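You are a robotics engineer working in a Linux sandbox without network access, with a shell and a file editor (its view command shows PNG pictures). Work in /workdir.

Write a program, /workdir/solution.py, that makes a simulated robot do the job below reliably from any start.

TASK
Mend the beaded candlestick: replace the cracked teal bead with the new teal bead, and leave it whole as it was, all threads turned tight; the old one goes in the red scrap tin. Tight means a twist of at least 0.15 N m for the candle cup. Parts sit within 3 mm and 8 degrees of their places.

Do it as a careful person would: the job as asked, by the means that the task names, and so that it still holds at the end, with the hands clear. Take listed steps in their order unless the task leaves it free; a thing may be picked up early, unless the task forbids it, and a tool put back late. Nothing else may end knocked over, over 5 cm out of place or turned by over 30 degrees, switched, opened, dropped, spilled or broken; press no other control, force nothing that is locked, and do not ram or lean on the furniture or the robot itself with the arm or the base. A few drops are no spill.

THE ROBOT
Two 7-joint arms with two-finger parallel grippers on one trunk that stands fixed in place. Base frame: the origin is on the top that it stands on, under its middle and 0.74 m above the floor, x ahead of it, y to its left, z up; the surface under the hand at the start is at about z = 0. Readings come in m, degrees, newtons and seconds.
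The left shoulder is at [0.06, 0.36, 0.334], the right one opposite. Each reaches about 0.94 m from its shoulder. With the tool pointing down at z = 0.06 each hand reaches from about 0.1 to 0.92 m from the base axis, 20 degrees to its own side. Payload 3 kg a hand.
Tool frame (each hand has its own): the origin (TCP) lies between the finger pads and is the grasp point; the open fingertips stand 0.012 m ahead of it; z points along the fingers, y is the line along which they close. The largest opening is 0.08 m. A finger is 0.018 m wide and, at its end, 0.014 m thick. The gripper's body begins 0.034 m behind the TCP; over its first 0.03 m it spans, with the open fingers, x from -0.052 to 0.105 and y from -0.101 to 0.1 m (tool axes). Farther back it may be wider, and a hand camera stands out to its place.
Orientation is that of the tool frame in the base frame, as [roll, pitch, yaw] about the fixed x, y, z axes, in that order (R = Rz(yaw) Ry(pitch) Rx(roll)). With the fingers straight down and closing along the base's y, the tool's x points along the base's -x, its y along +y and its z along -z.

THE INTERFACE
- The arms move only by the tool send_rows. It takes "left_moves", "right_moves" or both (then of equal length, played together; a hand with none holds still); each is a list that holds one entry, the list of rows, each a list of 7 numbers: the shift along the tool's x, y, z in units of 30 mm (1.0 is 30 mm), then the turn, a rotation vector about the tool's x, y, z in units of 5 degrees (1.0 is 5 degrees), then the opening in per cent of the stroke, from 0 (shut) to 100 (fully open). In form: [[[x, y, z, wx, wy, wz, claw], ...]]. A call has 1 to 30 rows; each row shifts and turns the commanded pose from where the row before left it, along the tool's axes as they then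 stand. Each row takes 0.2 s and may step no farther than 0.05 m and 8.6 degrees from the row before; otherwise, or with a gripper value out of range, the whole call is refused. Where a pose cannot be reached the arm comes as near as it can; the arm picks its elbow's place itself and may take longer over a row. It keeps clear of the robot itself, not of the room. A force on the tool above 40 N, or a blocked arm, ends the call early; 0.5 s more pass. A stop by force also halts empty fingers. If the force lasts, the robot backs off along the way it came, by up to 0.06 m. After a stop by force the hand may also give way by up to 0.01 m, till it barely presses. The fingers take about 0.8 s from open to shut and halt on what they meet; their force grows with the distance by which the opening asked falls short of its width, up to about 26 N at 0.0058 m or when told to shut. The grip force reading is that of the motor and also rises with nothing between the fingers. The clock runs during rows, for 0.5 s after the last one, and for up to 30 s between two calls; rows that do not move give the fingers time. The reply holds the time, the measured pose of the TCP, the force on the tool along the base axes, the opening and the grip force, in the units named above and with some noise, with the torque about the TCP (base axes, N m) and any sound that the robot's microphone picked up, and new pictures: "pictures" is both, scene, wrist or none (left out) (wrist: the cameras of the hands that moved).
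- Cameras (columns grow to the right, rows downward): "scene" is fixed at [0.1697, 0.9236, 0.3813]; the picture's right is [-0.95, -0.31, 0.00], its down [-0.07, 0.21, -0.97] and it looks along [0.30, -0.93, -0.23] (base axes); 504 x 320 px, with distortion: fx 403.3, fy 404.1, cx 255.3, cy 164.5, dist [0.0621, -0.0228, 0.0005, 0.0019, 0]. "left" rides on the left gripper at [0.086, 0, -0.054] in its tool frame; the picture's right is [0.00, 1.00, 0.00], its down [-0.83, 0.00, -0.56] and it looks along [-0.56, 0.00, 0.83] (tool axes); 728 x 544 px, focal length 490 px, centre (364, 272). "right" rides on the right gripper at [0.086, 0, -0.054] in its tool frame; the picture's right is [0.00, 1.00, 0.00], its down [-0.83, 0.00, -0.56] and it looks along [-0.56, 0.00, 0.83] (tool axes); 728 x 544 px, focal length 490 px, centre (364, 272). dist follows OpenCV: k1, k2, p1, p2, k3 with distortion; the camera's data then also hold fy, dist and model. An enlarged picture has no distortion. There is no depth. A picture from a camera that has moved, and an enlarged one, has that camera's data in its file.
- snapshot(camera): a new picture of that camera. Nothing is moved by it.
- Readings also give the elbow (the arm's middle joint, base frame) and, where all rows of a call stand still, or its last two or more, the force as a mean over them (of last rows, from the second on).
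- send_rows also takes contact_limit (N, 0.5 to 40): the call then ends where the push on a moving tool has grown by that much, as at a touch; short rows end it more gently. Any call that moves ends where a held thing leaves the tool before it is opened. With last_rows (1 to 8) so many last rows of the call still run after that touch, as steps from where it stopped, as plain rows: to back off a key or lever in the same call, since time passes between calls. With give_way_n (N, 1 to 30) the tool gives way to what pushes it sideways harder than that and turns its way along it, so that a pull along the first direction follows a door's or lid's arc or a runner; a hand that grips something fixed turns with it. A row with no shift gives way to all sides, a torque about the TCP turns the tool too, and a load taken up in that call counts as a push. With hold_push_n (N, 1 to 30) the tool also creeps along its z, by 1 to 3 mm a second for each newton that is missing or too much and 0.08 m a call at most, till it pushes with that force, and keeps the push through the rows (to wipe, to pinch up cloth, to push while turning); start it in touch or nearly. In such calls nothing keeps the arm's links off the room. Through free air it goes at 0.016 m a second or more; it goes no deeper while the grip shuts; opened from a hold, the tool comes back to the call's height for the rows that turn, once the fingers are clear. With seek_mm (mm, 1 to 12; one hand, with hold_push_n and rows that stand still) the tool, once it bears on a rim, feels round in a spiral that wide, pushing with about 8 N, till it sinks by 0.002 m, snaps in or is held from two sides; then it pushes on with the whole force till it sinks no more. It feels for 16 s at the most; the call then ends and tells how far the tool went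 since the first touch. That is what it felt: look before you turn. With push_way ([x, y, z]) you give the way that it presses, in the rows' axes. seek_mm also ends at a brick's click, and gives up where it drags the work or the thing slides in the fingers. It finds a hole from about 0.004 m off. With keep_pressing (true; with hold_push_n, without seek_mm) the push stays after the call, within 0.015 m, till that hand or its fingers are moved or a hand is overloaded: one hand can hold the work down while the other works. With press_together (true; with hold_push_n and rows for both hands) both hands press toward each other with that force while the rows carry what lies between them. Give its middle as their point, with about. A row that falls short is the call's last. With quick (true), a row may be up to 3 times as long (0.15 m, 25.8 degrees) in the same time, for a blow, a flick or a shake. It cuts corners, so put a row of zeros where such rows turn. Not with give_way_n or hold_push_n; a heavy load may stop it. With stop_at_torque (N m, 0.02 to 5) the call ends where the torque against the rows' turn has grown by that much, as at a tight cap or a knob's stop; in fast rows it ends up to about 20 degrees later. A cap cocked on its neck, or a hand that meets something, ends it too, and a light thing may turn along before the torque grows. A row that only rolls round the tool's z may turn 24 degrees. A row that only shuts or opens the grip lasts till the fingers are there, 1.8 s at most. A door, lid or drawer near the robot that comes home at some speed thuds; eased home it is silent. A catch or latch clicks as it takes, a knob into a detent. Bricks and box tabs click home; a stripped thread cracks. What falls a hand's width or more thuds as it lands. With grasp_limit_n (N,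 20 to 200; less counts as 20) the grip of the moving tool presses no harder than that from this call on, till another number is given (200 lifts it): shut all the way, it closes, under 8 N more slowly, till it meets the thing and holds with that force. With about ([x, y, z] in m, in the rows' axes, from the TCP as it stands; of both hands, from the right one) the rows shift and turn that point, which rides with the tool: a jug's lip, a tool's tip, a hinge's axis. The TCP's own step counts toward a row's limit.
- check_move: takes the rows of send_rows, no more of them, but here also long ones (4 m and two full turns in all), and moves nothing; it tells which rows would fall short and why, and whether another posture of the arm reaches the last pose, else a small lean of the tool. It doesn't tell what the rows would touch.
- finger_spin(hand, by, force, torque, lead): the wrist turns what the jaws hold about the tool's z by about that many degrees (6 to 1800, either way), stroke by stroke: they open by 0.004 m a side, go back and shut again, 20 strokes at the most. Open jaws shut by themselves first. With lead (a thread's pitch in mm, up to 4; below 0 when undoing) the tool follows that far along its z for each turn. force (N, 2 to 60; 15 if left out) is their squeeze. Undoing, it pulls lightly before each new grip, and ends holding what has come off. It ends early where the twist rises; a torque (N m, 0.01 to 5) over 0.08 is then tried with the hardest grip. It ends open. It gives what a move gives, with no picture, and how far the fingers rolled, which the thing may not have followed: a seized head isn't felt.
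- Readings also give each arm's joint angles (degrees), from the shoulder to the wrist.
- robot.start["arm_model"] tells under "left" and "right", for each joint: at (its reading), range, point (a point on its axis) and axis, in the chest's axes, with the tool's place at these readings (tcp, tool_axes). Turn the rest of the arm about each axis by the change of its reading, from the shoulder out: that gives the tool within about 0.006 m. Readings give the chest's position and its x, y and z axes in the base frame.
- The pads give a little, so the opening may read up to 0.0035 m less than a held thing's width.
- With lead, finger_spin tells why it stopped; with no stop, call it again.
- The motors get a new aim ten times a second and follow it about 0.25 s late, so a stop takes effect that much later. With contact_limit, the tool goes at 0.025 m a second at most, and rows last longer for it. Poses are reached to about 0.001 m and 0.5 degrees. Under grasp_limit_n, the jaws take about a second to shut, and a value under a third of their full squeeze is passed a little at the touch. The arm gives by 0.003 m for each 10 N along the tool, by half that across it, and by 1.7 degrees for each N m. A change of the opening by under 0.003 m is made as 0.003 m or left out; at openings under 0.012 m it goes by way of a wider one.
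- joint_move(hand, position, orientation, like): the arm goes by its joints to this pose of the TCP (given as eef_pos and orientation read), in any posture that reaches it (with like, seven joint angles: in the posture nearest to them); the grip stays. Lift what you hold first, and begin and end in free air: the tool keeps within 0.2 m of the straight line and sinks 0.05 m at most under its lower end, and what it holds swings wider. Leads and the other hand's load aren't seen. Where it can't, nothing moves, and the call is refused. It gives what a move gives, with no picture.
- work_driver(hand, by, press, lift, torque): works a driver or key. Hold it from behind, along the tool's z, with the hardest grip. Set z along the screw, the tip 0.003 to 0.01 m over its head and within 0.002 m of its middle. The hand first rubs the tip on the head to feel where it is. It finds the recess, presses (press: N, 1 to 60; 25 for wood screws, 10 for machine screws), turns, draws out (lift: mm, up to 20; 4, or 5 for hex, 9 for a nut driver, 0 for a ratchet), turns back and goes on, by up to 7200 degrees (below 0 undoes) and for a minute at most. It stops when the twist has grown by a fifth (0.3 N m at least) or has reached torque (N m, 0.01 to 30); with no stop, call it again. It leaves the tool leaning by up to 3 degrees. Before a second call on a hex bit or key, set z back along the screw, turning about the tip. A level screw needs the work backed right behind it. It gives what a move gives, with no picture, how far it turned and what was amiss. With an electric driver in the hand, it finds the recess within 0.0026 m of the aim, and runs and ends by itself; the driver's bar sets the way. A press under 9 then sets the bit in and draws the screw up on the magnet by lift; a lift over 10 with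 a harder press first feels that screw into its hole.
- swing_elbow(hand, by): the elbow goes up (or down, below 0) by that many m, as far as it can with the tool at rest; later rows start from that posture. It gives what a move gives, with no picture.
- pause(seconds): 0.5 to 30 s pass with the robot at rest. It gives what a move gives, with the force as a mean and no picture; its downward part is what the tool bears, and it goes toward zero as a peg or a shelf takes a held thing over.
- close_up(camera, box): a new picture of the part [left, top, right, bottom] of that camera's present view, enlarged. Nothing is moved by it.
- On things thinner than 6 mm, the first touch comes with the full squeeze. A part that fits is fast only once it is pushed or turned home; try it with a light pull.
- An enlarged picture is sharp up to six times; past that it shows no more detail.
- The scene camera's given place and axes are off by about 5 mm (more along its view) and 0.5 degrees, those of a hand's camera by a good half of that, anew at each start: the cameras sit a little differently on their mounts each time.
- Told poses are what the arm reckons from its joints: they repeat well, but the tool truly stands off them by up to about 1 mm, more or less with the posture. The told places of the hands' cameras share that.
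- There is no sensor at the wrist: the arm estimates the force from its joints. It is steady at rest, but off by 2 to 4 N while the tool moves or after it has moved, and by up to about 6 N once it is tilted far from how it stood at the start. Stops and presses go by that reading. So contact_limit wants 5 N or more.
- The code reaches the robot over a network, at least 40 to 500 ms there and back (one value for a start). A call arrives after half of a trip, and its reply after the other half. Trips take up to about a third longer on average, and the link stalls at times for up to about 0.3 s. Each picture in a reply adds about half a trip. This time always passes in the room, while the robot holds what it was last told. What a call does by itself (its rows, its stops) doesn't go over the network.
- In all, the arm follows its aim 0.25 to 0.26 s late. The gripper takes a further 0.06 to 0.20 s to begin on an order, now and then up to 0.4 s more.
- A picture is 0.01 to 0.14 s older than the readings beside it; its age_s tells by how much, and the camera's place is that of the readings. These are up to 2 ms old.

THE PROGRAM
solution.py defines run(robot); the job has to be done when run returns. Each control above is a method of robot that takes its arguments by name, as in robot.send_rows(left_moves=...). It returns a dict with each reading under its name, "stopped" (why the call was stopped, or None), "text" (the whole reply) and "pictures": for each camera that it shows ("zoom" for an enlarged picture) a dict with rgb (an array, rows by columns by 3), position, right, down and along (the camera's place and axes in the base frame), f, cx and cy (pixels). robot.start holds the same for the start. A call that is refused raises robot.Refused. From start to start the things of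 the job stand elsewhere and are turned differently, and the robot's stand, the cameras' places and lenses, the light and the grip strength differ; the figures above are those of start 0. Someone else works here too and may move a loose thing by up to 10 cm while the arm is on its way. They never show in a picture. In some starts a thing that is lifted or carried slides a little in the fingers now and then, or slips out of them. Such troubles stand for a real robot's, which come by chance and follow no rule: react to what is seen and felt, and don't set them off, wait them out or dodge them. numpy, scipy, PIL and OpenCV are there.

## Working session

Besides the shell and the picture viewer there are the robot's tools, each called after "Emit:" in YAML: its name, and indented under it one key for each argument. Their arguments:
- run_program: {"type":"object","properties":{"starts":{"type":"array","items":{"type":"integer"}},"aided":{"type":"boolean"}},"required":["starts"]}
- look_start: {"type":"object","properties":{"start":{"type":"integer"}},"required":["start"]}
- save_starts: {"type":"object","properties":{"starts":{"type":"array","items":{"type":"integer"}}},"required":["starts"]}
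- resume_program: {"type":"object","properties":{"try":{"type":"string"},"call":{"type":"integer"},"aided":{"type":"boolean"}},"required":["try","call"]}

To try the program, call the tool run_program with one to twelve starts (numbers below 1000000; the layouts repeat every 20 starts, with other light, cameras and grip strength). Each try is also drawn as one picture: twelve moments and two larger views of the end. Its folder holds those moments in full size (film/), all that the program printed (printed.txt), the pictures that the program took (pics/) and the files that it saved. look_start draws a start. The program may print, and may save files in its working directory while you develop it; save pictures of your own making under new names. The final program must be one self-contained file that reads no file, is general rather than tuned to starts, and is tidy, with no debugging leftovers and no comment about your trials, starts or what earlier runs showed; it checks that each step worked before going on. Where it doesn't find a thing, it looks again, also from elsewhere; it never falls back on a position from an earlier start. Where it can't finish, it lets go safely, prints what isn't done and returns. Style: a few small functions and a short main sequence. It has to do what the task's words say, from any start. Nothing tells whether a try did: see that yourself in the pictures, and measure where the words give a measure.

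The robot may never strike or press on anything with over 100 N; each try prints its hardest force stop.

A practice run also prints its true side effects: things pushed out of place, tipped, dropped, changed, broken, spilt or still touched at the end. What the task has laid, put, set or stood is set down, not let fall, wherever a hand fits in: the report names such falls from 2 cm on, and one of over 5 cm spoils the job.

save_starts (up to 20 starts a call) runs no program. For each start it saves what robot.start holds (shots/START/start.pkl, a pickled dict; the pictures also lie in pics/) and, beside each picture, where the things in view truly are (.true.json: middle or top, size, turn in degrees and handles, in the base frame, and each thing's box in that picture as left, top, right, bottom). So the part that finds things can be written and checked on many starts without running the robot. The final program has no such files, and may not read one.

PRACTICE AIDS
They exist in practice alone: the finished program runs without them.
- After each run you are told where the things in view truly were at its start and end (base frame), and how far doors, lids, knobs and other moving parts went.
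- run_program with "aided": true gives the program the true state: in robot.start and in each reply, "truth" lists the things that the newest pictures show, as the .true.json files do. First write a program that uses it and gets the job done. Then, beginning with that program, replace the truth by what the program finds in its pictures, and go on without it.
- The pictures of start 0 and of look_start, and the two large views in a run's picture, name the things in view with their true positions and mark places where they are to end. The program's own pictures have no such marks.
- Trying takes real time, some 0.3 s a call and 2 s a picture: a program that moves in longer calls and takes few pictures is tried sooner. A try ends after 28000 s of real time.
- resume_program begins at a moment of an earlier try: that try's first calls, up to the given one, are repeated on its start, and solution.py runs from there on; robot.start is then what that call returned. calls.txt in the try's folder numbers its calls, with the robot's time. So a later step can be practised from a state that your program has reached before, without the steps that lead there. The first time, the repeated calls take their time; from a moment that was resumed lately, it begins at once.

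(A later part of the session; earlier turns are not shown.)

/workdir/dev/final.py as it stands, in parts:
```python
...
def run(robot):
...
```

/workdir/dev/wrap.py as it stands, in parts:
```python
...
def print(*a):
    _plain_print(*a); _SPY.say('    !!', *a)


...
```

```bash
cd /workdir/dev; cat p3_sight.py
```

```text
def sample(image, pixels):
    pixels = np.float32(pixels)
    values = cv2.remap(image, pixels[..., 0], pixels[..., 1], cv2.INTER_LINEAR, borderMode=cv2.BORDER_CONSTANT)
    return values.reshape(pixels.shape[:-1])


def chroma_of(picture):
    """The logarithms of red over green and green over blue; they hardly change with the light."""
    return -np.diff(np.log(cv2.GaussianBlur(np.float32(picture['rgb']), (0, 0), 0.8) + 8), axis=2)


class View:
    """A picture of the hand camera. `mount` is the camera's true shift and turn from its told place."""

    def __init__(self, picture, mount, grey, hand):
        self.picture, self.mount = picture, mount
        self.chroma = chroma_of(picture) - np.float32(grey)
        green = cv2.GaussianBlur(np.float32(picture['rgb'][..., 1]), (0, 0), 0.6)
        glare = np.clip((green / max(np.percentile(green, 99.8), 220) - 0.87) * 8, 0, 1)      # brass that mirrors a lamp
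        self.tint = {}
        for colour, hue in HUES.items():
            along, across = (self.chroma @ np.float32(flat(hue + turn)[:2]) for turn in (0, 90))
            tint = np.clip(along - 1.5 * np.abs(across), glare if colour == 'brass' else 0, 0.6)
            self.tint[colour] = cv2.morphologyEx(tint, cv2.MORPH_CLOSE, np.ones((5, 5), np.uint8))
        self.clear = ~self.cover(hand, grow=10)

    def frame(self, mount=None):
        mount = self.mount if mount is None else mount
        axes = np.array([self.picture[name] for name in ('right', 'down', 'along')], float).T
        return self.picture['position'] + axes @ mount[:3], axes @ Rot.from_rotvec(mount[3:], degrees=True).as_matrix()

    def project(self, points, mount=None):
        position, axes = self.frame(mount)
        local = (points - position) @ axes
        return local[..., :2] / np.maximum(local[..., 2:], 0.01) * self.picture['f'] + (self.picture['cx'], self.picture['cy']) - 0.5

    def onto(self, pixels, z):
        """Where the pixels' rays meet the height z."""
        position, axes = self.frame()
        rays = np.c_[(pixels + 0.5 - (self.picture['cx'], self.picture['cy'])) / self.picture['f'], np.ones(len(pixels))] @ axes.T
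        return position + rays * (z - position[2]) / np.minimum(rays[:, 2:], -0.05)

    def cover(self, clouds, grow=0, mount=None):
        """The pixels that show these convex clouds."""
        mask = np.zeros(self.chroma.shape[:2], np.uint8)
        for cloud in clouds:
            cv2.fillConvexPoly(mask, cv2.convexHull(np.int32(np.round(self.project(cloud, mount)))), 1)
        return cv2.dilate(mask, np.ones((2 * grow + 1,) * 2, np.uint8)) > 0

    def past(self, clouds):
        """The view without what these clouds hide."""
        view = copy(self)
        view.clear = self.clear & ~self.cover(clouds, grow=2)
        return view

    def edges(self, solids, pose, mount, reach):
        """Seeks the colour's edge across the solids' outline.

        Gives the outline's points, their outward normals, the edge pixels, and how many points were in sight and in all.
        """
        own = self.cover([posed(cloud, pose) for _, cloud in solids], mount=mount)
        own, in_sight = np.float32(own), np.float32(self.clear)
        steps, found, seen, total = np.arange(-reach - 2, reach + 2.1, 0.25), [np.zeros((0, 7))], 0, 0
        for colour, cloud in (solid for solid in solids if solid[0]):
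            pixels = np.float32(self.project(posed(cloud, pose), mount))
            hull = cv2.convexHull(pixels, returnPoints=False)[:, 0]
            hull = np.r_[hull, hull[0]]
            run = np.r_[0, np.cumsum(np.linalg.norm(np.diff(pixels[hull], axis=0), axis=1))]
            points = np.stack([np.interp(np.linspace(0, run[-1], 90, endpoint=False), run, c) for c in cloud[hull].T], 1)
            pixels = self.project(posed(points, pose), mount)
            normals = unit(np.roll(pixels, -1, 0) - np.roll(pixels, 1, 0))[:, ::-1] * (1, -1)
            outside = (pixels + 4 * normals)[None]
            outer = sample(own, outside)[0] == 0
            usable = outer & (sample(in_sight, outside)[0] == 1)
            tint = sample(self.tint[colour], pixels[:, None] + steps[:, None] * normals[:, None])
            drop = tint[:, :-16] - tint[:, 16:]
            best = np.argmax(drop - 0.05 * np.abs(steps[8:-8]) / reach, 1)
            across = np.take_along_axis(tint, best[:, None] + np.arange(17), 1)
            depth = across[:, :1] - across[:, -1:]
            offset = steps[best] + 0.25 * (np.clip((across - across[:, -1:]) / np.maximum(depth, 0.01), 0, 1).sum(1) - 0.5)
            found.append(np.c_[points, normals, pixels + offset[:, None] * normals][usable & (depth[:, 0] > 0.18)])
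            seen, total = seen + usable.sum(), total + outer.sum()
        return (*np.split(np.concatenate(found), [3, 5], axis=1), seen, total)

    def hollows(self, points, normals):
        """How much each of these points on a part looks like a narrow dark hollow that opens toward the camera."""
        light, pixels = np.log(np.float32(self.picture['rgb'].max(2)) + 8), self.project(points)[None]
        light = np.minimum(light, np.median(sample(light, pixels)))     # without the highlights
        dark = cv2.GaussianBlur(cv2.morphologyEx(light, cv2.MORPH_BLACKHAT, np.ones((21, 21), np.uint8)), (0, 0), 2)
        return sample(dark * self.clear, pixels)[0] * ((unit(self.frame()[0] - points) * normals).sum(1) > 0.2)

    def guesses(self, thing):
        """Places, best first, where a patch of the thing's colour and size shows."""
        tinted = np.float32((self.tint[thing.colour] > (0.5 if thing is ORANGE else 0.28)) & self.clear)
        near = cv2.dilate(tinted, np.ones((15, 15), np.uint8))
        spots = self.onto(3 * np.argwhere(near[::3, ::3])[:, ::-1], MAT_Z + thing.waist)[:30000]
        if not len(spots):
            return
        ring = flat(np.arange(0, 360, 15)) * thing.radius
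        core, inner, outer = (sample(tinted, self.project(spots[:, None] + ring * size)).mean(1) for size in (0.35, 0.8, 1.3))
        score = 0.3 * core + 0.7 * inner - outer
        while score.max() > 0.2:
            around = np.linalg.norm(spots - spots[np.argmax(score)], axis=1)
            yield spots[(around < thing.radius / 2) & (score > score.max() - 0.1)].mean(0)
            score[around < thing.radius] = 0

    def board(self):
        """The middle and the turn of the grey mat, or None: the best match of its outline in a plan of the bench."""
        step, corner = 0.004, np.array([-0.1, -0.7, MAT_Z])
        plan = self.project(corner + step * np.stack([*np.mgrid[:220, :380], np.zeros((220, 380))], -1))
        grey = sample(np.float32(np.where(np.linalg.norm(self.chroma, axis=2) < 0.13, 1, -1) * self.clear), plan)
        around, best = step * np.stack([*np.mgrid[-85:86, -85:86], np.zeros((171, 171))], -1), (0.55, None)
        for turn in np.arange(-120, -60, 1.0):
            outer, edge, inner = (within(around, np.r_[np.zeros(5), turn], np.subtract(BOARD, less)) for less in (-0.018, 0.012, 0.042))
            outline = np.float32(2 * edge - outer - 1.0 * inner)
            match = cv2.filter2D(grey, -1, outline / np.abs(outline).sum(), borderType=cv2.BORDER_CONSTANT)
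            if match.max() > best[0]:
                best = match.max(), np.r_[corner + step * np.r_[np.unravel_index(np.argmax(match), match.shape), 0], 0, 0, turn]
        return best[1]


def fit(views, solids, pose, freedom, reaches=(14, 6, 3)):
    """Fits the solids' outline to the views. `freedom` tells how far the pose, then the mount, may be off.

    Gives the pose, the mount, and the share of the outline in sight that lies on an edge.
    """
    first = np.r_[pose, views[0].mount]
    spread = np.diag(np.r_[freedom, np.zeros(12 - len(freedom))])[:, np.flatnonzero(freedom)]
    change = np.zeros(spread.shape[1])

    def misses(change):
        x = first + spread @ change
        return np.concatenate([((view.project(posed(points, x), x[6:]) - pixels) * normals).sum(1)
                               for view, (points, normals, pixels, _, _) in zip(views, found)])

    def costs(change):
        off = misses(change) * 4 / reach
        weight = reach / 2 * np.sqrt(12 * len(views) / max(len(off), 1))      # neighbouring points err alike
        return np.r_[weight * np.sign(off) * np.sqrt(np.log1p(off ** 2)), change]

    for reach in reaches:
        found = [view.edges(solids, *np.split(first + spread @ change, 2), reach) for view in views]
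        change = least_squares(costs, change).x
    seen, total = np.sum([entry[3:] for entry in found], 0)
    slack = 3 if solids[0][0] == 'teal' else 1.5        # the glaze pales toward its outline
    return *np.split(first + spread @ change, 2), (np.abs(misses(change)) < slack).sum() / max(seen, total / 2, 1)


def resting_pose(views, part, spot):
    """Tries the ways in which the part can lie at the spot. Gives the best pose and its quality."""
    fits = []
    for lean in {CUP: (0, 74, 90, 180), PAN: (0, 35, 90)}.get(part, (0, 90)):
        pose = leaning(part, lean)
        solids = [(colour, posed(cloud, pose)) for colour, cloud in solids_of(part, fallen=lean > 0)]
        middle = spot - UP * shape_of(part, pose)[:, 2].min()
        for toward in range(0, 360 if part in (CUP, PAN) else 180, 45) if lean % 180 else [0]:
            found, _, quality = fit(views, solids, np.r_[middle, 0, 0, toward], (0.02, 0.02, 0.002, 0, 0, 30))
            fits.append((quality - 0.1 * (lean > 0), lean, found[5], found[:3]))
    quality, lean, toward, middle = max(fits, key=lambda entry: entry[0])
    if part in (ORANGE, NEW):       # their outline hardly shows a lean, but their dark hole does
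        ways = np.array([(lean, toward) for lean in range(0, 91, 3) for toward in np.arange(0, 360, 200 / (lean + 0.1))])
        axes = flat(ways[:, 1]) * np.sin(np.radians(ways[:, :1])) + UP * np.cos(np.radians(ways[:, :1]))
        dark = sum(view.hollows(middle + end * (part.height / 2 - 0.002), end) for view in views for end in (axes, -axes))
        lean, toward = ways[np.argmax(dark)]
    if part is PAN and lean == 0:       # the right way up, it shows the dark inside of its wall
        rings = turned((0, 15), (0, 21), (0, 27))
        lean = 180 * (sum(view.hollows(middle + rings, -unit(rings))[-90:].sum() for view in views) < 10)
    return leaning(part, lean, toward) + np.r_[middle, 0, 0, 0], quality
```

```bash
cd /workdir/dev; cat p4_job.py
```

```text
class Eye:
    """Finds things with the hand camera and keeps the bench up to date."""

    def __init__(self, robot, arm, bench):
        self.robot, self.arm, self.bench = robot, arm, bench
        self.mount, self.grey = np.zeros(6), None
        self.load = []      # the held part's shape in the tool's axes

    def look(self):
        picture = self.robot.snapshot(camera='right')['pictures']['right']
        if self.grey is None:
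            self.grey = np.percentile(chroma_of(picture)[100:380, 150:580], 20, axis=(0, 1))
        hand = [self.arm.pos + cloud @ self.arm.axes.T for cloud in self.arm.fingers() + self.load]
        return View(picture, self.mount, self.grey, hand)

    def hover(self, point, heading):
        """Looks down from over the point with the hand upright."""
        point = np.array([np.clip(point[0], 0.15, self.bench.board[0] + 0.12), point[1], TRAVEL_Z])
        detour = self.bench.round_tin(self.arm.pos, point) if self.load else []
        self.arm.travel(point, np.clip(heading, homeward(point) - 70, homeward(point) + 170), by_way_of=detour)
        return self.look()

    def circle(self, point):
        """Three views of the point from different sides."""
        return [self.hover(point, homeward(point) + swing) for swing in (-70, 150, 30)]

    def lookouts(self):
        """Views of the bench from one high place after another."""
        for lookout in LOOKOUTS:
            self.arm.untwist()
            self.arm.travel(np.array(lookout), 180, 27)
            view = self.look()
            self.bench.board = view.board() if self.bench.board is None else self.bench.board
            if self.bench.board is not None:
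                yield view

    def only(self, view, thing):
        """The view without the other things, though with the tin if the thing may be in it."""
        outside = thing is NEW or thing in self.bench.at and not self.bench.in_tin(self.bench.at[thing])
        return view.past(self.bench.clouds([thing] if outside else [thing, TIN]))

    def spots(self, view, thing):
        for spot in islice(filter(self.bench.in_front, view.guesses(thing)), 4):
            yield at_height(spot, self.bench.floor(thing, spot))

    def find(self, view, thing):
        """Seeks the thing as it was last seen, then standing anywhere in the picture."""
        bench, view = self.bench, self.only(view, thing)
        last = [bench.at[thing]] if thing in bench.at else []
        fallen = any(lean_of(thing, pose)[0] > STANDING for pose in last)
        solids = solids_of(thing, [part for part in bench.stack if part is not CUP], fallen)
        turns = (0, 45, 90, 135) if thing is TIN else (0,)
        guesses = (np.r_[spot, 0, 0, turn] for spot in self.spots(view, thing) for turn in turns)
        best = 0.45, None
        for guess in last if fallen else chain(last, guesses):
            pose, _, quality = fit([view], solids, guess, (0.02, 0.02, 0, 0, 0, 30 * (thing is TIN)))
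            if quality > best[0]:
                best = quality, pose
            if best[0] > 0.7:
                break
        if best[1] is not None:
            bench.at[thing] = best[1]
        return best[1] is not None

    def still_there(self, view, thing, leeway):
        """Takes the thing's exact place from the view; a part that has moved is given up as lost."""
        last = self.bench.at[thing]
        there = self.find(view, thing) and np.linalg.norm((self.bench.at[thing] - last)[:2]) < leeway
        if not there and thing not in (STICK, TIN):
            del self.bench.at[thing]
        return there

    def confirm(self, view, thing):
        if not self.still_there(view, thing, 0.02):
            raise Surprise(f'the {thing.name} is not where it was')
        return self.bench.at[thing]

    def survey(self, things=(STICK, TIN)):
        """Looks down on the board till the things are found, and checks the others."""
        others = [part for part in self.bench.at if part not in things]
        for view in self.lookouts():
            things = [thing for thing in things if not self.find(view, thing)]
            if not things:
                for part in others:
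                    self.still_there(view, part, 0.008)
                return
        raise Trouble('cannot find the ' + ' and the '.join(thing.name for thing in things))

    def inspect(self, part, spot):
        """Finds out from three sides whether and how the part lies at the spot."""
        views = [self.only(view, part) for view in self.circle(spot)]
        near = [guess for view in views for guess in self.spots(view, part) if np.linalg.norm(guess - spot) < 0.04]
        if near:
            pose, quality = resting_pose(views, part, min(near, key=lambda guess: np.linalg.norm(guess - np.median(near, 0))))
            if quality > 0.45:
                self.bench.at[part] = pose
        return part in self.bench.at

    def seek(self, part):
        """Looks all over the bench for a part that may lie any way."""
        tried = []
        for view in self.lookouts():
            for spot in list(self.spots(self.only(view, part), part)):
                if len(tried) < 8 and all(np.linalg.norm(spot - other) > 0.03 for other in tried):
                    tried.append(spot)
                    if self.inspect(part, spot):
                        return
        raise Trouble(f'cannot find the {part.name}')

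    def strays(self, view):
        """Whether anything shows on the board where nothing should be."""
        tinted = (np.max(list(view.tint.values()), 0) > 0.35) & view.clear & ~view.cover(self.bench.clouds(), grow=12)
        return within(view.onto(np.argwhere(tinted)[:, ::-1], MAT_Z), self.bench.board, np.subtract(BOARD, 0.03)).sum() > 200

    def lift_of(self, view, part):
        """How far the part stands over its seat on the rod; None if it is not on the rod."""
        stick = self.bench.at[STICK]
        if part is not CUP:
            return 0.0 if fit([view], solids_of(part), upright(stick, part.seat), (0.001, 0.001), (5, 3))[2] > 0.22 else None
        view = view.past([shape_of(PAN, upright(stick, PAN.seat))])
        fits = [fit([view], solids_of(CUP)[:1], upright(stick, CUP.seat + lift), (0.0001, 0.0001, 0.005), (7, 3, 3))
                for lift in np.linspace(0, THREAD, 3)]
        pose, _, quality = max(fits, key=lambda entry: entry[2])
        return pose[2] - CUP.seat if quality > 0.3 else None

    def on_rod(self, part, heading):
        """Looks whether the part sits on the rod, and notes it if so."""
        view = self.hover(self.bench.at[STICK], heading)
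        self.confirm(view, STICK)
        if self.lift_of(view, part) is not None:
            self.bench.stack.append(part)
        return part in self.bench.stack

    def calibrate(self):
        """Finds how the camera sits on the hand from three views of the whole candlestick."""
        views, solids = self.circle(self.bench.at[STICK]), solids_of(STICK, self.bench.stack)
        pose = fit(views[-1:], solids, self.bench.at[STICK], CALIBRATION, (30, 10, 3))[0]
        pose, mount, quality = fit(views, solids, pose, CALIBRATION, (30, 10, 3, 3))
        if quality < 0.65:
            raise Surprise('the views of the candlestick disagree')
        self.bench.at[STICK], self.mount = pose, mount


class Job:
    """The steps of the job. Each goes on from whatever has been reached, so it can be run again."""

    def __init__(self, robot):
        self.robot, self.arm, self.bench = robot, Arm(robot, 'right'), Bench()
        self.eye = Eye(robot, self.arm, self.bench)
        self.things = [STICK, TIN, NEW, PAN, OLD, ORANGE, CUP, SPACER]
        self.held, self.grips = None, []        # the first grip sets the held part down as it should stand
        self.unsure = set()                     # parts that may not be upright, or may have slid in the fingers
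        self.wary, self.tight_lift = True, 0.0

    def do(self, step, *args):
        """Runs a step; after a surprise it finds out how things stand and tries the step anew."""
        self.bench.shunned = []
        for attempt in range(8):
            self.wary = attempt < 3
            try:
                if attempt:
                    self.take_stock()
                return step(*args)
            except Surprise as surprise:
                print(f'Looking again: {surprise}.')
                self.bench.shunned.append(self.arm.heading)
        raise Trouble('no success after several tries')

    def take_stock(self):
        bench = self.bench
        if self.held and not self.arm.gripping():
            self.let_go()
        self.eye.survey()
        for part in [part for part in self.things if part not in (*bench.at, *bench.stack)]:
            self.unsure.add(part)
            may_be_on = all(other.seat < part.seat for other in bench.stack)
            if part is not self.held and not (may_be_on and self.eye.on_rod(part, homeward(bench.at[STICK]))):
                self.eye.seek(part)

    def come_over(self, point, heading, thing=None):
        """Hovers over the point and makes sure that all stands as was thought."""
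        view = self.eye.hover(point, heading)
        self.check_grip()
        if thing:
            self.eye.confirm(view, thing)
        if self.wary and self.eye.strays(view):
            raise Surprise('something has been moved')
        return view

    def descend(self, point, heading, tilt):
        """Turns the hand at a safe height, if need be farther from the robot, then goes straight down to the point."""
        arm, over = self.arm, at_height(point, TRAVEL_Z)
        aside = over + 0.08 * unit(at_height((0.45, 0) - point[:2], 0))
        if not (arm.through((over, heading, tilt))
                or arm.to(aside) and arm.through((aside, heading, tilt), (over, heading, tilt))):
            raise Surprise('the hand cannot get there')
        self.reach(point)

    def reach(self, point, leeway=0.003, gentle=()):
        """Down to the point, feeling for anything in the way; a touch within the leeway will do."""
        if self.arm.sink(point, leeway, gentle) > point[2] + leeway:
            raise Surprise('something is in the way of the hand')
        self.arm.to(at_height(point, max(point[2], self.arm.pos[2] - 0.0005)))

    def lay(self, spot, heading, tilt, clear):
        """Lowers the held part over the spot till it bears, and lets go."""
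        shape = np.concatenate(self.eye.load) @ tool_axes(heading, tilt).T
        point = spot - at_height((shape.min(0) + shape.max(0)) / 2, min(shape[:, 2].min(), -finger_drop(tilt)))
        self.descend(point + UP * clear, heading, tilt)
        early = self.arm.sink(point - UP * 0.005, 0.011, [point[2]]) - point[2]
        self.check_grip()
        if early > 0.02:
            raise Surprise(f'something is in the way of the {self.held.name}')
        if early > 0.006:
            self.unsure.add(self.held)
        self.let_go()
        self.arm.to(point + UP * (0.03 + clear))

    def grasp(self, part, pose, grips):
        arm, bench = self.arm, self.bench
        bench.at.pop(part, None)
        bench.stack = [other for other in bench.stack if other is not part]
        self.held, self.grips = part, grips
        self.eye.load = [(posed(piece, pose) - arm.pos) @ arm.axes for _, piece in solids_of(part)]
        widths = np.ptp(shape_of(part, pose) @ arm.axes[:, 1]), 2 * part.radius
        arm.grip(min(widths) - 0.011, grasp_limit_n=24)
        if not min(widths) - 0.008 < arm.opening < max(widths) + 0.002:
            self.let_go()
            raise Surprise(f'the fingers did not get the {part.name}')

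    def check_grip(self):
        if self.held and not self.arm.gripping():
            raise Surprise(f'the {self.held.name} is no longer in the fingers')

    def let_go(self):
        part, self.held, self.eye.load = self.held, None, []
        self.arm.grip(max(2 * part.radius, self.arm.opening) + 0.012)

    def prepare(self):
        """Puts the idle left arm out of the way and finds everything."""
        left = Arm(self.robot, 'left')
        left.to(np.array([0.30, 0.66, 0.52]), step=0.04)
        left.repose([20, -30, -70, 120, -30, 85, -40])
        self.eye.survey([STICK, TIN, NEW])
        self.bench.peg = self.bench.at[NEW]     # the new bead stands on a peg
        self.do(self.eye.calibrate)
        self.eye.survey([STICK, TIN, NEW])
        self.tight_lift = self.do(self.cup_lift)

    def at_rod(self, part):
        """Hovers over the candlestick. Gives the part's pose on the rod, and the hand's place and heading there."""
        seat = part.seat + THREAD * (part is CUP)
        heading = self.bench.heading_for(part, at_height(self.bench.at[STICK], seat), [(0, part.tilt)], [STICK])
        self.come_over(self.bench.at[STICK], heading, STICK)
        pose = upright(self.bench.at[STICK], seat)
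        return pose, grip_point(part, pose, heading, part.tilt), heading

    def take_off(self, part):
        """Draws the topmost part off the rod."""
        arm = self.arm
        if part is CUP:
            self.unscrew()
        pose, point, heading = self.at_rod(part)
        arm.width = open_width(part)
        self.descend(at_height(point, max(point[2] + 0.03, 0.2)), heading, part.tilt)
        self.reach(point - UP * 0.0025 * (part is SPACER))
        unloaded = arm.force[2]
        self.grasp(part, pose, [(0, part.tilt)])
        arm.to(point + UP * (ROD_TOP + 0.012 - pose[2]), step=0.008)
        self.check_grip()
        if arm.force[2] < unloaded - 8:
            arm.lower(point)
            self.let_go()
            raise Surprise(f'the candlestick came along with the {part.name}')

    def pick(self, part):
        """Picks a part up from the bench, however it lies."""
        arm, bench = self.arm, self.bench
        heading, tilt, grips = bench.grip_for(part)
        arm.width = open_width(part)
        self.come_over(bench.at[part], heading, part)
        self.descend(grip_point(part, bench.at[part], heading, tilt) + UP * 0.06, heading, tilt)
        pose = bench.at[part] if part in self.unsure else self.eye.confirm(self.eye.look(), part)
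        point = grip_point(part, pose, heading, tilt)
        self.reach(at_height(point, shape_of(part, pose)[:, 2].max() + finger_drop(tilt) + 0.004))
        self.reach(point, 0.006 if part in self.unsure else 0.003, [point[2]])
        self.grasp(part, pose, grips)
        arm.to(point + UP * 0.045, step=0.012)
        self.check_grip()

    def take(self, part):
        if part in self.bench.stack:
            self.take_off(part)
        elif part is not self.held:
            self.pick(part)

    def set_down(self):
        """Stands the held part on a free spot of the mat."""
        part, bench = self.held, self.bench
        following = [SPACER] if bench.stack[:2] == [OLD, SPACER] else []      # it needs more room than the others
        spot = bench.spot_for(part, self.grips, following)
        heading = bench.heading_for(part, spot, self.grips)
        self.come_over(spot, heading)
        self.lay(spot, heading, self.grips[0][1], 0.03)
        if part not in self.unsure:
            bench.at[part] = upright(spot, spot[2])
            self.eye.confirm(self.eye.look(), part)
        elif not self.eye.inspect(part, spot):
            raise Surprise(f'the {part.name} did not stay where it was put')
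        elif lean_of(part, bench.at[part])[0] < STANDING:
            self.unsure.remove(part)

    def park(self, part):
        """Stands the part upright on the mat; one that has fallen over may take several grips."""
        for _ in range(5):
            self.take(part)
            self.set_down()
            if part not in self.unsure:
                return
        raise Surprise(f'the {part.name} does not stand')

    def scrap(self):
        """Lays the cracked bead in the tin, the fingers closing along its length."""
        bench = self.bench
        while OLD not in bench.at or not bench.in_tin(bench.at[OLD]):
            self.take(OLD)
            lowest = homeward(bench.at[TIN]) - 60
            heading = lowest + (bench.at[TIN][5] + 90 - lowest) % 180
            self.come_over(bench.at[TIN], heading, TIN)
            self.lay(at_height(bench.at[TIN], TIN_FLOOR), heading, 20, 0.05)
            if not self.eye.find(self.eye.look(), OLD):
                raise Surprise('the cracked bead does not show in the tin')
        self.things.remove(OLD)
        del bench.at[OLD]

    def thread(self, part):
        """Puts the part on the rod and down to its seat."""
        arm = self.arm
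        if part in self.bench.stack:
            return
        self.take(part)
        if part in self.unsure or self.grips != [(0, part.tilt)]:
            self.park(part)
            self.pick(part)
        if self.grips != [(0, part.tilt)]:
            raise Surprise(f'there is no good grip on the {part.name}')
        pose, point, heading = self.at_rod(part)
        tip = point[2] + ROD_TOP - pose[2]
        self.descend(at_height(point, tip + 0.015), heading, part.tilt)
        arm.lower(point - UP * 0.005, gentle=[tip, point[2]])
        if arm.pos[2] > point[2] + 0.002:
            arm.grip(arm.width, rows=2, hold_push_n=5, seek_mm=5, push_way=(arm.aim_axes.T @ -UP).tolist())
        if arm.pos[2] > point[2] + 0.004:
            arm.lower(at_height(arm.pos, point[2] - 0.005), gentle=[point[2]])
        self.check_grip()
        if abs(arm.pos[2] - point[2] - 0.002) > 0.006:
            raise Surprise(f'the {part.name} did not come to its seat')
        self.let_go()
        if not self.eye.on_rod(part, heading):
            raise Surprise(f'the {part.name} does not show on the rod')

    def cup_lift(self):
        """Looks at the cup: how far it stands over its tight place."""
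        stick = self.bench.at[STICK]
        for swing in (30, -50, 130):
            lift = self.eye.lift_of(self.come_over(stick, homeward(stick) + swing, STICK), CUP)
            if lift is not None:
                return lift - self.tight_lift
        self.bench.stack = [part for part in self.bench.stack if part is not CUP]
        raise Surprise('the cup does not show on the rod')

    def round_cup(self, lift, swing):
        """Brings the open fingers round the cup."""
        point = at_height(self.bench.at[STICK], CUP.seat + lift + CUP.waist + 0.004)
        self.arm.width = 0.042
        self.descend(point + UP * 0.028, homeward(point) + swing, 0)
        self.reach(point)

    def stroke(self, turn, push=0.0, sink=0.0, squeeze=200):
        """Grips the cup, presses, turns it clockwise and goes back open, `sink` lower.

        Gives the twist that it took, and how far the fingers slid down the cup.
        """
        arm = self.arm
        arm.grip(0, grasp_limit_n=squeeze)
        end = arm.pos - UP * sink
        went = abs(arm.opening - 2 * CUP.radius + 0.002) < 0.004 and (not push or arm.press(push))
        pressed = arm.pos[2]
        went = went and arm.twirl(max(sink, 0), turn, rest=2)
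        loaded, slid = arm.twist, pressed - arm.pos[2]
        arm.grip(0.042, rows=3)
        twist = loaded - arm.twist
        if not (went and arm.twirl(min(sink, 0) - push, -turn) and (not push or arm.to(end))):
            raise Surprise('the cup cannot be turned')
        return twist, slid

    def unscrew(self):
        lift = self.cup_lift()
        self.round_cup(lift, -70)
        if lift < PITCH:
            self.stroke(-75, push=0.0055)
        for _ in range(int((THREAD - lift + PITCH) / PITCH * 1.5 + 1)):
            self.stroke(-240, sink=-0.0007)
        if self.cup_lift() < THREAD - 0.0012:
            raise Surprise('the cup has not come free')

    def screw(self):
        """Runs the cup nearly home by eye, then tightens it by feel, pressing so that the foot stays put."""
        self.thread(CUP)
        for _ in range(5):
            lift = self.cup_lift()
            if lift < 0.0006:
                break
            turn = (0.85 * lift - 0.0002) / PITCH * 360
            count = int(turn / 240) + 1
            self.round_cup(lift, 170)
            for _ in range(count):
                self.stroke(turn / count, 0.0015, turn / count / 360 * PITCH)
        self.round_cup(lift, 40)
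        signs = []
        while len(signs) < 24 and sum(signs[-4:]) < 3:
            twist, slid = self.stroke(25, push=0.008, squeeze=26)
            signs.append(twist > 0.2 or slid > 0.001)
        if sum(signs[-4:]) < 3 or self.cup_lift() > 0.001:
            raise Surprise('the cup is not tight')

    def withdraw(self):
        """Sets down what is still held and takes the hand away."""
        self.wary = False
        try:
            if self.held and self.arm.gripping():
                self.set_down()
        except Surprise as surprise:
            print(f'While letting go: {surprise}.')
        self.arm.travel(np.array(LOOKOUTS[0]), 180, 27)


def run(robot):
    job = Job(robot)
    steps = [(f'take off the {part.name}', job.park, part) for part in (CUP, PAN, ORANGE, SPACER)]
    steps += [('lay the cracked bead in the tin', job.scrap)]
    steps += [(f'put on the {part.name}', job.thread, part) for part in (NEW, SPACER, ORANGE, PAN)]
    steps += [('screw the cup on tight', job.screw)]
    try:
        job.prepare()
        while steps:
            job.do(*steps[0][1:])
            steps.pop(0)
        print('The candlestick is mended.')
    except (Trouble, robot.Refused) as trouble:
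        print(f'Stopped: {trouble}. Not done:', ', '.join(step[0] for step in steps))
    job.withdraw()
```

```bash
cd /workdir/dev; cat rec.py; python3 rec.py 034_start119 20 "new bead" | head -80; cat ../runs/034_start119/printed.txt | head -20
```

```text
import re, sys
run, n = sys.argv[1], int(sys.argv[2]) if len(sys.argv) > 2 else 20
key = sys.argv[3] if len(sys.argv) > 3 else ''
out = []; tr = {}
for l in open('/workdir/runs/%s/debug.txt' % run):
    for m in re.finditer(r'(cup|pan|orange|spacer|new|cracked) (\S+ t\S+) y', l.split('~')[-1] if '~' in l else ''): tr[m[1]] = m[2]
    name = [k for k in tr if k in l.split('~')[0]]
    t = tr.get(name[0], '') if name else ''
    if '!!' in l: out.append(l.strip()[:90])
    elif '# inspect' in l: out.append(re.sub(r'array|\s+q\[.*|[()]', '', l.strip()).replace('  ', ' ') + ' q%s TRUE ' % max(eval(l.split(' q')[-1]) or [0]) + t)
    elif '# grip_for' in l: out.append(l.strip())
    elif 'grasp' in l and 'pick' in l: out.append('  %s grasp %s %s' % (l.split()[0], re.search(r'r\[.*?\] h\S+', l)[0], re.search(r'op\S+', l)[0]) + ' ' + t)
    elif '.lay ' in l and 'STOP' in l: out.append('  %s touch %s' % (l.split()[0], re.search(r'r\[.*?\] h\S+', l)[0]) + ' ' + t)
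i = next((i for i, l in enumerate(out) if key in l), 0)
print('\n'.join(out[i:i + n]))
# grip_for new bead lean [0. 0.]: [315.   0.   0.   0.]
  189 grasp r[271.7 303.6 35.1] h315/-0 op47.2/20 271,304,30 t0
  198 touch r[323.2 360.1 35.0] h265/-0 323,361,30 t1
# grip_for new bead lean [0. 0.]: [180. -15.   0. -15.]
  214 grasp r[322.5 360.9 34.6] h180/-15 op46.8/19 323,361,30 t0
!! Looking again: there is no good grip on the new bead.
  225 touch r[262.9 376.9 35.0] h330/-15 262,377,30 t1
# inspect new bead True [262.9, 377.8, 28.3], [ 3., -37.] q1.0 TRUE 262,377,30 t0
# grip_for new bead lean [  3. -37.]: [338. -15.   0. -15.]
  246 grasp r[262.4 377.9 32.4] h338/-15 op46.4/19 262,378,30 t0
!! Looking again: there is no good grip on the new bead.
  257 touch r[308.4 390.1 32.4] h222/-15 308,390,30 t0
# inspect new bead True [308.1, 388.5, 29.4], [0., 0.] q1.0 TRUE 308,389,30 t0
# grip_for new bead lean [0. 0.]: [135.  53.   0.  53.]
  279 grasp r[310.2 385.9 32.0] h135/53 op46.8/20 307,389,30 t0
# grip_for brass spacer lean [0. 0.]: [345.  48.   0.  48.]
  304 grasp r[213.3 111.0 27.3] h345/48 op24.8/21 216,110,17 t0
# grip_for orange bead lean [0. 0.]: [150.   0.   0.   0.]
  328 grasp r[226.8 4.2 29.6] h150/0 op32.4/22 226,5,26 t0
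# grip_for drip pan lean [0. 0.]: [300.   0.   0.   0.]
Looking again: there is no good grip on the new bead.
Looking again: there is no good grip on the new bead.
The candlestick is mended.
```

```bash
cd /workdir/dev; cat wrap.py; cat tw.py; python3 tw.py 034_start103 034_start119 | cut -c1-900
```

```text
# ---------------------------------------------------------------- practice only
import pickle as _pickle, re as _re, sys as _sys, traceback as _tb


class _Spy:
    def __init__(s, robot):
        s.robot, s.start, s.Refused = robot, robot.start, robot.Refused
        s.log, s.last, s.out, s.n, s.job = [], {}, open('debug.txt', 'w'), 0, None

    def where(s):
        f, names, part = _sys._getframe(2), [], ''
        while f:
            me = f.f_locals.get('self')
            if isinstance(me, (Job, Eye)) and f.f_code.co_name not in ('do', 'look', 'traced', '_set_down'):
                names.append(f.f_code.co_name)
                if isinstance(me, Job):
                    s.job = me
                if not part and isinstance(f.f_locals.get('part'), Thing):
                    part = f.f_locals['part'].name
            f = f.f_back
        return '.'.join(names[::-1]) + ' ' + part

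    def changes(s, reply):
        txt = []
        for t in reply.get('truth') or []:
            c, n = t.get('centre') or t.get('top'), t['name']
            if 'leaflet' in n or 'white' in n or 'board' in n or (n == 'brass spacer' and abs(c[2] - 0.041) < 0.003):
                continue
            v, o = (tuple(int(round(x * 1000)) for x in c), t.get('tilt'), int(t['yaw'])), s.last.get(n)
            if o is None or v[0] != o[0] or o[1] != v[1] or abs(o[2] - v[2]) > 2:
                txt.append('%s %s t%s y%d' % (n.replace('candlestick ', '').replace('large ', '').replace('candle ', '').replace('drip ', '').replace('brass ', '').replace('red ', '').split()[0], ','.join(map(str, v[0])), v[1], v[2]))
                s.last[n] = v
        return ' | '.join(txt)

    def say(s, *a):
        s.out.write(' '.join(map(str, a)) + '\n'); s.out.flush()

    def __getattr__(s, name):
        def call(**kw):
            tag = s.where()
            r = _inject(s, tag, kw) or getattr(s.robot, name)(**kw)
            s.n += 1
            if name == 'snapshot':
                p = dict(r['pictures'][kw['camera']]); p['png'] = cv2.imencode('.png', p.pop('rgb')[..., ::-1])[1]
                j = s.job; a = j.arm
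                s.log.append(dict(tag=tag, pic=p, pos=a.pos, axes=a.axes, heading=a.heading, tilt=a.tilt, opening=a.opening, time=a.reply['time_s'], truth=r.get('truth'), call=s.n,
                                  mount=j.eye.mount.copy(), grey=j.eye.grey, load=[c[::7] for c in j.eye.load], held=j.held and j.held.name, board=j.bench.board,
                                  at={k.name: v.copy() for k, v in j.bench.at.items()}, stack=[k.name for k in j.bench.stack]))
                s.say('%3d SHOT %d %s ~ %s' % (s.n, len(s.log) - 1, tag, s.changes(r)))
                return r
            side = 'left' if 'left_moves' in kw or kw.get('hand') == 'left' else 'right'
            f = lambda v, k=1: ' '.join(('%.' + str(k) + 'f') % x for x in v)
            t = ' / '.join(l for l in r['text'].split('\n') if l and not l.startswith(('left_', 'right_', 'chest', 'time_s', 'right joints', 'left joints', 'truth')))
            t = _re.sub(r'stops so far: \d+, the hardest at \d+ N( / )?', '', t)
            t = _re.sub(r'stopped in row (\d+) \(right hand\): ', r'STOP\1 ', t).replace('the force on the tool changed by as much as was asked', 'touch')
            t = _re.sub(r'; the commanded pose now lies[^/]*', ' (line)', t).replace('; the commanded pose is now the measured one', ' (meas)')
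            A = Rot.from_euler('xyz', r[side + '_orientation'], degrees=True).as_matrix()
            s.say('%3d t=%.0f %s %s[%s] h%.0f/%.0f F[%s] Tz%.2f op%.1f/%.0f q[%s] %s ~ %s' % (
                s.n, r['time_s'], tag, side[0], f(np.array(r[side + '_eef_pos']) * 1000), np.degrees(np.arctan2(A[0, 1], -A[1, 1])) % 360, np.degrees(np.arcsin(A[2, 0])),
                f(r[side + '_force'], 0), r[side + '_wrist_torque'][2], r[side + '_opening'] * 1000, r[side + '_finger_force'], f(r[side + '_joint angles'], 0), t[:300], s.changes(r)))
            return r
        return call


def _traced(cls, name, show):
    plain = getattr(cls, name)
    def traced(self, *a, **k):
        out = plain(self, *a, **k)
        _SPY.say('    #', name, show(self, out, *a))
        return out
    setattr(cls, name, traced)


_plain_run, _plain_fit, _plain_print, _Q = run, fit, print, []


def fit(*a, **k):
    out = _plain_fit(*a, **k); _Q.append(round(float(out[2]), 2)); return out


def _qs():
    q = _Q[:]; del _Q[:]; return q


def print(*a):
    _plain_print(*a); _SPY.say('    !!', *a)


_traced(Eye, 'find', lambda e, out, view, t: '%s %s %s q%s' % (t.name, out, np.round(e.bench.at[t][:3] * 1000, 1) if t in e.bench.at else None, _qs()))
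_traced(Eye, 'lift_of', lambda e, out, view, t: '%s %s q%s' % (t.name, out if out is None else round(out * 1000, 2), _qs()))
_traced(Eye, 'calibrate', lambda e, out: '%s %s q%s' % (np.round(e.mount[:3] * 1000, 1), e.mount[3:].round(2), _qs()))
_traced(Job, 'stroke', lambda j, out, turn, *a: 'turn %.0f twist %.2f slid %.1f' % (turn, out[0], out[1] * 1000))
_traced(Bench, 'grip_for', lambda b, out, part: '%s lean %s: %s' % (part.name, np.round(lean_of(part, b.at[part])), np.round(np.r_[out[:2], np.ravel(out[2])])))
_traced(Eye, 'inspect', lambda e, out, part, spot: '%s %s %s q%s' % (part.name, out, (np.round(posed(UP * part.height / 2, e.bench.at[part]) * 1000, 1), np.round(lean_of(part, e.bench.at[part]))) if out else np.round(spot * 1000), _qs()))
_DROPS = []
_plain_set_down = Job.set_down


def _set_down(self):
    key = (self.held.name, 'tip')
    if key in _DROPS:
        _DROPS.remove(key)
        t = self.grips[0][1]
        self.grips = [(0, _RNG.choice([60, 60, 50]) if t < 20 else _RNG.choice([-27, -27, 10]))]
        if _RNG.random() < 0.75:
            self.unsure.add(self.held)
        _SPY.say('    !! INJECTED tip', key, t, '->', self.grips, self.held in self.unsure)
    _plain_set_down(self)


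Job.set_down = _set_down


def _inject(s, tag, kw):
    """Opens the fingers in the middle of a carry."""
    j = s.job
    if not (j and j.held and 'hover' in tag and 'right_moves' in kw and len(kw['right_moves'][0]) > 7 and j.arm.pos[2] > 0.2):
        return None
    key = (j.held.name, 'on' if tag.startswith(('thread', 'screw')) else 'off')
    if key not in _DROPS:
        return None
    _DROPS.remove(key)
    rows = kw['right_moves'][0]
    k = _RNG.integers(1, len(rows) - 3)
    rows = [r[:6] + [r[6] if i < k else min(100, r[6] + 30)] for i, r in enumerate(rows[:k + 3])]
    s.robot.send_rows(right_moves=[rows]); s.n += 1
    s.say('    !! INJECTED drop', key, 'row', k)
    r = s.robot.send_rows(right_moves=[[[0] * 6 + [kw['right_moves'][0][0][6]]] * 3])
    r = dict(r); r['text'] += '\nleft the tool'; r['stopped'] = 'injected'
    return r


def run(robot):
    global _SPY
    _SPY = _Spy(robot)
    global _RNG
    _RNG = np.random.default_rng(int(robot.start['pictures']['right']['rgb'].sum()) if 'right' in robot.start['pictures'] else 0)
    if globals().get('_PLAN'):
        _DROPS.extend(_PLAN(_RNG))
    import os; _SPY.say('   # cwd', os.getcwd(), 'drops', _DROPS)
    try:
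        (globals().get('_experiment') or _plain_run)(_SPY)
        _SPY.snapshot(camera='right')
    except Exception:
        _SPY.say(_tb.format_exc()); raise
    finally:
        _pickle.dump(_SPY.log, open('log.pkl', 'wb'))
import re, sys
for run in sys.argv[1:]:
    foot = cup = 0; rows = []; out = []
    for l in open('/workdir/runs/%s/debug.txt' % run):
        m = re.search(r'foot \S+ t\S+ y(-?\d+)', l); foot = int(m[1]) if m else foot
        m = re.search(r'cup \S+ t\S+ y(-?\d+)', l); cup = int(m[1]) if m else cup
        m = re.search(r'r\[\S+ \S+ (\S+)\] h\S+ F\[(\S+) (\S+) (\S+)\] Tz(\S+) op(\S+)/(\d+)', l)
        if m: rows.append([float(x) for x in m.groups()])
        m = re.search(r'# stroke turn ([123]\d) twist (\S+)', l)
        if m:
            ld = [r for r in rows[-8:] if r[5] < 35]; fr = [r for r in rows[-4:] if r[5] > 35][0]
            out.append('%s(%d|f%d|%d,%d,%d>%d|dz%.1f)' % (m[2], (cup - foot) % 360, foot, ld[-1][1] - fr[1], ld[-1][2] - fr[2], ld[-2][3] - fr[3], ld[-1][3] - fr[3], ld[-1][0] - ld[-2][0])); g = ld[-1][6]
    print(run, 'grip', g, ' '.join(out[-int(12):]))
034_start103 grip 22.0 -0.06(65|f-61|4,3,14>14|dz-0.2) 0.02(36|f-61|1,1,16>13|dz-0.4) -0.03(9|f-61|-1,-1,19>16|dz-0.5) 0.01(343|f-61|0,2,15>13|dz-0.3) 0.03(318|f-61|3,3,17>15|dz-0.4) -0.01(294|f-61|2,3,16>15|dz-0.3) 0.05(275|f-61|2,2,18>11|dz-2.0) 0.13(250|f-61|2,4,16>11|dz-0.4) 0.09(235|f-61|1,2,17>10|dz-1.9) 0.20(220|f-61|1,0,16>10|dz-2.0)
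034_start119 grip 23.0 0.01(101|f-122|3,3,14>13|dz-0.5) 0.02(75|f-122|3,0,16>12|dz-0.2) 0.03(50|f-122|2,1,16>13|dz-0.1) 0.01(25|f-122|1,-1,14>14|dz-0.2) 0.00(0|f-122|3,1,15>13|dz-0.2) 0.01(341|f-122|2,0,13>11|dz-1.6) 0.08(316|f-122|1,0,17>16|dz-0.2) 0.08(292|f-122|1,0,17>16|dz-0.2) 0.15(282|f-123|3,0,17>12|dz-2.6) 0.21(262|f-123|2,2,16>13|dz-1.0) 0.21(262|f-131|-1,0,17>10|dz-2.9)
```

```bash
cd /workdir/dev; for d in ../runs/034_*; do r=$(basename $d); python3 - <<EOF
import re,subprocess
o=subprocess.run(['python3','tw.py','$r'],capture_output=True,text=True).stdout.split()
s=[re.sub(r'\|-?\d+,-?\d+,',' ',x) for x in o[3:]]
t=open('/workdir/runs/$r/debug.txt').read()
f0=int(re.search(r'foot \S+ t\S+ y(-?\d+)',t)[1]); c0=int(re.search(r'cup \S+ t\S+ y(-?\d+)',t)[1])
print(o[0],o[2],'start',(c0-f0)%360,'f',f0,' '.join(s[-6:]))
EOF
done
```

```text
034_start100 24.0 start 0 f -118 -0.01(343|f-118 16>18|dz-0.1) 0.05(319|f-118 17>17|dz-0.1) 0.08(300|f-118 19>14|dz-1.7) 0.15(275|f-118 15>14|dz0.0) 0.13(259|f-118 17>14|dz-1.8) 0.19(246|f-121 16>12|dz-2.2)
034_start101 22.0 start 0 f -113 -0.05(356|f-123 15>13|dz-0.2) 0.11(329|f-123 14>14|dz-0.4) 0.05(305|f-123 14>15|dz-0.5) 0.07(294|f-123 15>9|dz-3.3) 0.12(274|f-123 16>12|dz-1.8) 0.10(271|f-128 15>8|dz-3.3)
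034_start103 22.0 start 0 f -86 0.03(318|f-61 17>15|dz-0.4) -0.01(294|f-61 16>15|dz-0.3) 0.05(275|f-61 18>11|dz-2.0) 0.13(250|f-61 16>11|dz-0.4) 0.09(235|f-61 17>10|dz-1.9) 0.20(220|f-61 16>10|dz-2.0)
034_start104 23.0 start 0 f -77 0.11(352|f-76 12>13|dz-0.2) 0.07(327|f-76 13>13|dz-0.1) 0.20(303|f-76 15>13|dz-0.1) 0.18(287|f-77 12>11|dz-1.2) 0.24(263|f-77 16>13|dz-0.4) 0.16(260|f-80 15>9|dz-2.2)
034_start105 26.0 start 0 f -88 -0.05(307|f-90 22>18|dz-0.3) 0.13(280|f-90 16>14|dz-0.4) 0.17(255|f-90 19>14|dz-0.4) 0.05(242|f-90 21>12|dz-2.4) 0.22(218|f-90 22>20|dz-0.2) 0.02(214|f-92 16>11|dz-3.4)
034_start106 27.0 start 0 f -108 0.01(335|f-110 13>13|dz-0.1) 0.09(311|f-110 14>14|dz0.0) 0.09(289|f-110 16>13|dz-0.8) 0.15(274|f-113 16>11|dz-1.7) 0.09(271|f-117 15>9|dz-2.8) 0.01(271|f-125 16>8|dz-3.3)
034_start110 24.0 start 0 f -55 0.03(307|f-58 13>13|dz-0.4) 0.07(282|f-58 13>13|dz-0.4) -0.04(271|f-58 15>10|dz-2.2) 0.17(247|f-58 13>13|dz-0.3) 0.20(243|f-59 14>9|dz-3.2) 0.00(241|f-62 10>8|dz-2.7)
034_start112 22.0 start 0 f -93 0.06(310|f-93 16>12|dz-0.4) 0.08(284|f-93 17>14|dz-0.4) 0.11(261|f-93 16>14|dz-0.7) 0.13(253|f-97 16>11|dz-3.1) 0.10(237|f-98 20>11|dz-1.8) 0.09(239|f-110 13>7|dz-2.6)
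034_start114 24.0 start 0 f -119 0.01(340|f-122 18>18|dz-0.2) 0.10(319|f-121 14>17|dz-0.4) 0.10(295|f-122 16>18|dz-0.1) 0.15(278|f-122 17>12|dz-1.9) 0.24(261|f-122 16>13|dz-1.2) 0.03(258|f-124 15>9|dz-3.9)
034_start116 25.0 start 0 f -105 -0.08(353|f-108 16>14|dz-1.2) 0.14(327|f-108 18>14|dz-0.5) 0.16(302|f-108 15>14|dz-0.4) 0.10(301|f-114 17>9|dz-3.5) 0.09(282|f-114 18>12|dz-1.4) 0.16(272|f-114 17>7|dz-2.9)
034_start117 22.0 start 0 f -100 0.05(310|f-98 14>14|dz-0.2) 0.05(283|f-98 18>17|dz-0.3) 0.14(259|f-98 19>16|dz-0.1) 0.13(255|f-102 17>9|dz-3.1) 0.23(233|f-102 16>13|dz-0.9) 0.09(234|f-111 16>9|dz-3.3)
034_start119 23.0 start 0 f -124 0.01(341|f-122 13>11|dz-1.6) 0.08(316|f-122 17>16|dz-0.2) 0.08(292|f-122 17>16|dz-0.2) 0.15(282|f-123 17>12|dz-2.6) 0.21(262|f-123 16>13|dz-1.0) 0.21(262|f-131 17>10|dz-2.9)
```

```bash
cd /workdir/runs; grep -n "unscrew" 034_start103/debug.txt | head -24 | sed -e 's/q\[[^]]*\]//' | cut -c1-260
```

```text
26: 16 t=34 park.take.take_off.unscrew.cup_lift.come_over.hover candle cup r[288.4 110.8 244.6] h274/0 F[-0 -1 0] Tz-0.06 op79.9/0   ~ 
27: 17 SHOT 6 park.take.take_off.unscrew.cup_lift.come_over.hover candle cup ~ 
30: 18 t=39 park.take.take_off.unscrew.round_cup.descend candle cup r[288.3 110.7 245.1] h174/0 F[-1 -0 -0] Tz-0.11 op41.9/0   ~ 
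31: 19 t=41 park.take.take_off.unscrew.round_cup.descend.reach candle cup r[287.6 110.3 220.0] h174/0 F[-1 -1 -0] Tz0.01 op41.9/0   ~ 
32: 20 t=42 park.take.take_off.unscrew.round_cup.descend.reach candle cup r[288.7 110.8 219.8] h174/0 F[-1 -0 -0] Tz-0.09 op41.9/0   ~ 
33: 21 t=44 park.take.take_off.unscrew.round_cup.reach candle cup r[287.7 109.8 192.4] h174/0 F[-2 -2 0] Tz-0.09 op41.9/0   ~ 
34: 22 t=45 park.take.take_off.unscrew.round_cup.reach candle cup r[287.7 109.8 192.5] h174/0 F[-2 -2 0] Tz-0.11 op41.9/0   ~ 
35: 23 t=46 park.take.take_off.unscrew.stroke candle cup r[287.5 110.2 192.4] h174/0 F[-2 -4 3] Tz-0.11 op28.3/38   ~ 
36: 24 t=48 park.take.take_off.unscrew.stroke candle cup r[287.7 110.4 192.4] h174/0 F[-4 -7 14] Tz-0.11 op28.3/37   ~ 
37: 25 t=48 park.take.take_off.unscrew.stroke candle cup r[287.6 110.2 192.3] h174/-0 F[-2 -3 13] Tz-0.11 op28.3/37   ~ 
38: 26 t=51 park.take.take_off.unscrew.stroke candle cup r[288.4 109.3 192.5] h249/-0 F[-1 -7 14] Tz0.02 op28.3/37   ~ pan 289,110,162 t0 y-85 | cup 289,110,183 t0 y-10
39: 27 t=53 park.take.take_off.unscrew.stroke candle cup r[288.4 109.2 192.5] h249/-0 F[-0 -1 0] Tz-0.02 op42.1/0   ~ 
40: 28 t=56 park.take.take_off.unscrew.stroke candle cup r[287.2 109.7 191.5] h174/0 F[-0 -2 0] Tz-0.13 op42.1/0   ~ 
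41: 29 t=57 park.take.take_off.unscrew.stroke candle cup r[287.4 109.4 192.4] h174/0 F[-1 -2 0] Tz-0.13 op42.1/0   ~ 
43: 30 t=58 park.take.take_off.unscrew.stroke candle cup r[287.3 110.2 192.2] h174/0 F[-1 0 0] Tz-0.11 op28.6/37   ~ 
44: 31 t=62 park.take.take_off.unscrew.stroke candle cup r[286.6 111.4 193.5] h55/0 F[-3 4 2] Tz-0.09 op28.6/37   ~ foot 286,111,94 t1 y-80 | spacer 286,110,123 t1 y-80 | orange 286,110,142 t1 y-80 | pan 286,110,162 t1 y-80 | cup 286,110,184 t1 y-130 | cracked
45: 32 t=64 park.take.take_off.unscrew.stroke candle cup r[286.5 112.1 193.1] h55/0 F[-2 -0 0] Tz-0.13 op41.6/0   ~ foot 286,111,93 t0 y-80 | spacer 286,111,123 t0 y-80 | orange 286,111,142 t0 y-80 | pan 286,111,162 t0 y-80 | cup 286,111,184 t0 y-130 | cracked
46: 33 t=66 park.take.take_off.unscrew.stroke candle cup r[288.0 110.0 193.1] h173/0 F[-1 -1 0] Tz-0.08 op41.6/0   ~ 
48: 34 t=68 park.take.take_off.unscrew.stroke candle cup r[288.0 110.2 193.4] h174/0 F[-1 2 0] Tz-0.14 op28.6/37   ~ foot 285,111,94 t0 y-80 | spacer 285,111,123 t0 y-80 | orange 285,111,142 t0 y-80 | pan 285,111,162 t0 y-80 | cup 285,111,184 t0 y-130 | cracke
49: 35 t=71 park.take.take_off.unscrew.stroke candle cup r[286.5 110.0 195.2] h54/0 F[-4 -5 5] Tz-0.10 op28.6/37   ~ foot 286,110,95 t2 y-74 | spacer 287,111,124 t2 y-74 | orange 287,111,143 t2 y-74 | pan 288,111,163 t2 y-74 | cup 288,112,186 t2 y110 | cracked
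50: 36 t=73 park.take.take_off.unscrew.stroke candle cup r[285.4 109.1 195.1] h55/0 F[-1 -2 -1] Tz-0.16 op41.8/0   ~ foot 284,108,93 t0 y-74 | spacer 284,108,123 t0 y-74 | orange 284,108,142 t0 y-74 | pan 284,108,162 t0 y-74 | cup 284,108,185 t0 y110 | cracked
51: 37 t=76 park.take.take_off.unscrew.stroke candle cup r[287.8 109.8 194.0] h174/0 F[-0 -1 -1] Tz-0.12 op41.8/0   ~ 
53: 38 t=77 park.take.take_off.unscrew.stroke candle cup r[287.6 109.7 193.9] h174/0 F[-0 -4 0] Tz-0.07 op28.6/37   ~ foot 284,109,94 t0 y-74 | spacer 284,109,123 t0 y-74 | orange 284,109,142 t0 y-74 | pan 284,110,162 t0 y-74 | cup 284,110,185 t0 y110 | cracke
54: 39 t=80 park.take.take_off.unscrew.stroke candle cup r[287.0 109.4 195.9] h54/-0 F[-4 -4 5] Tz0.03 op28.6/37   ~ foot 288,109,95 t2 y-70 | spacer 288,110,124 t2 y-70 | orange 288,110,143 t2 y-70 | pan 289,111,163 t2 y-70 | cup 289,112,187 t2 y-9 | cracked 
```

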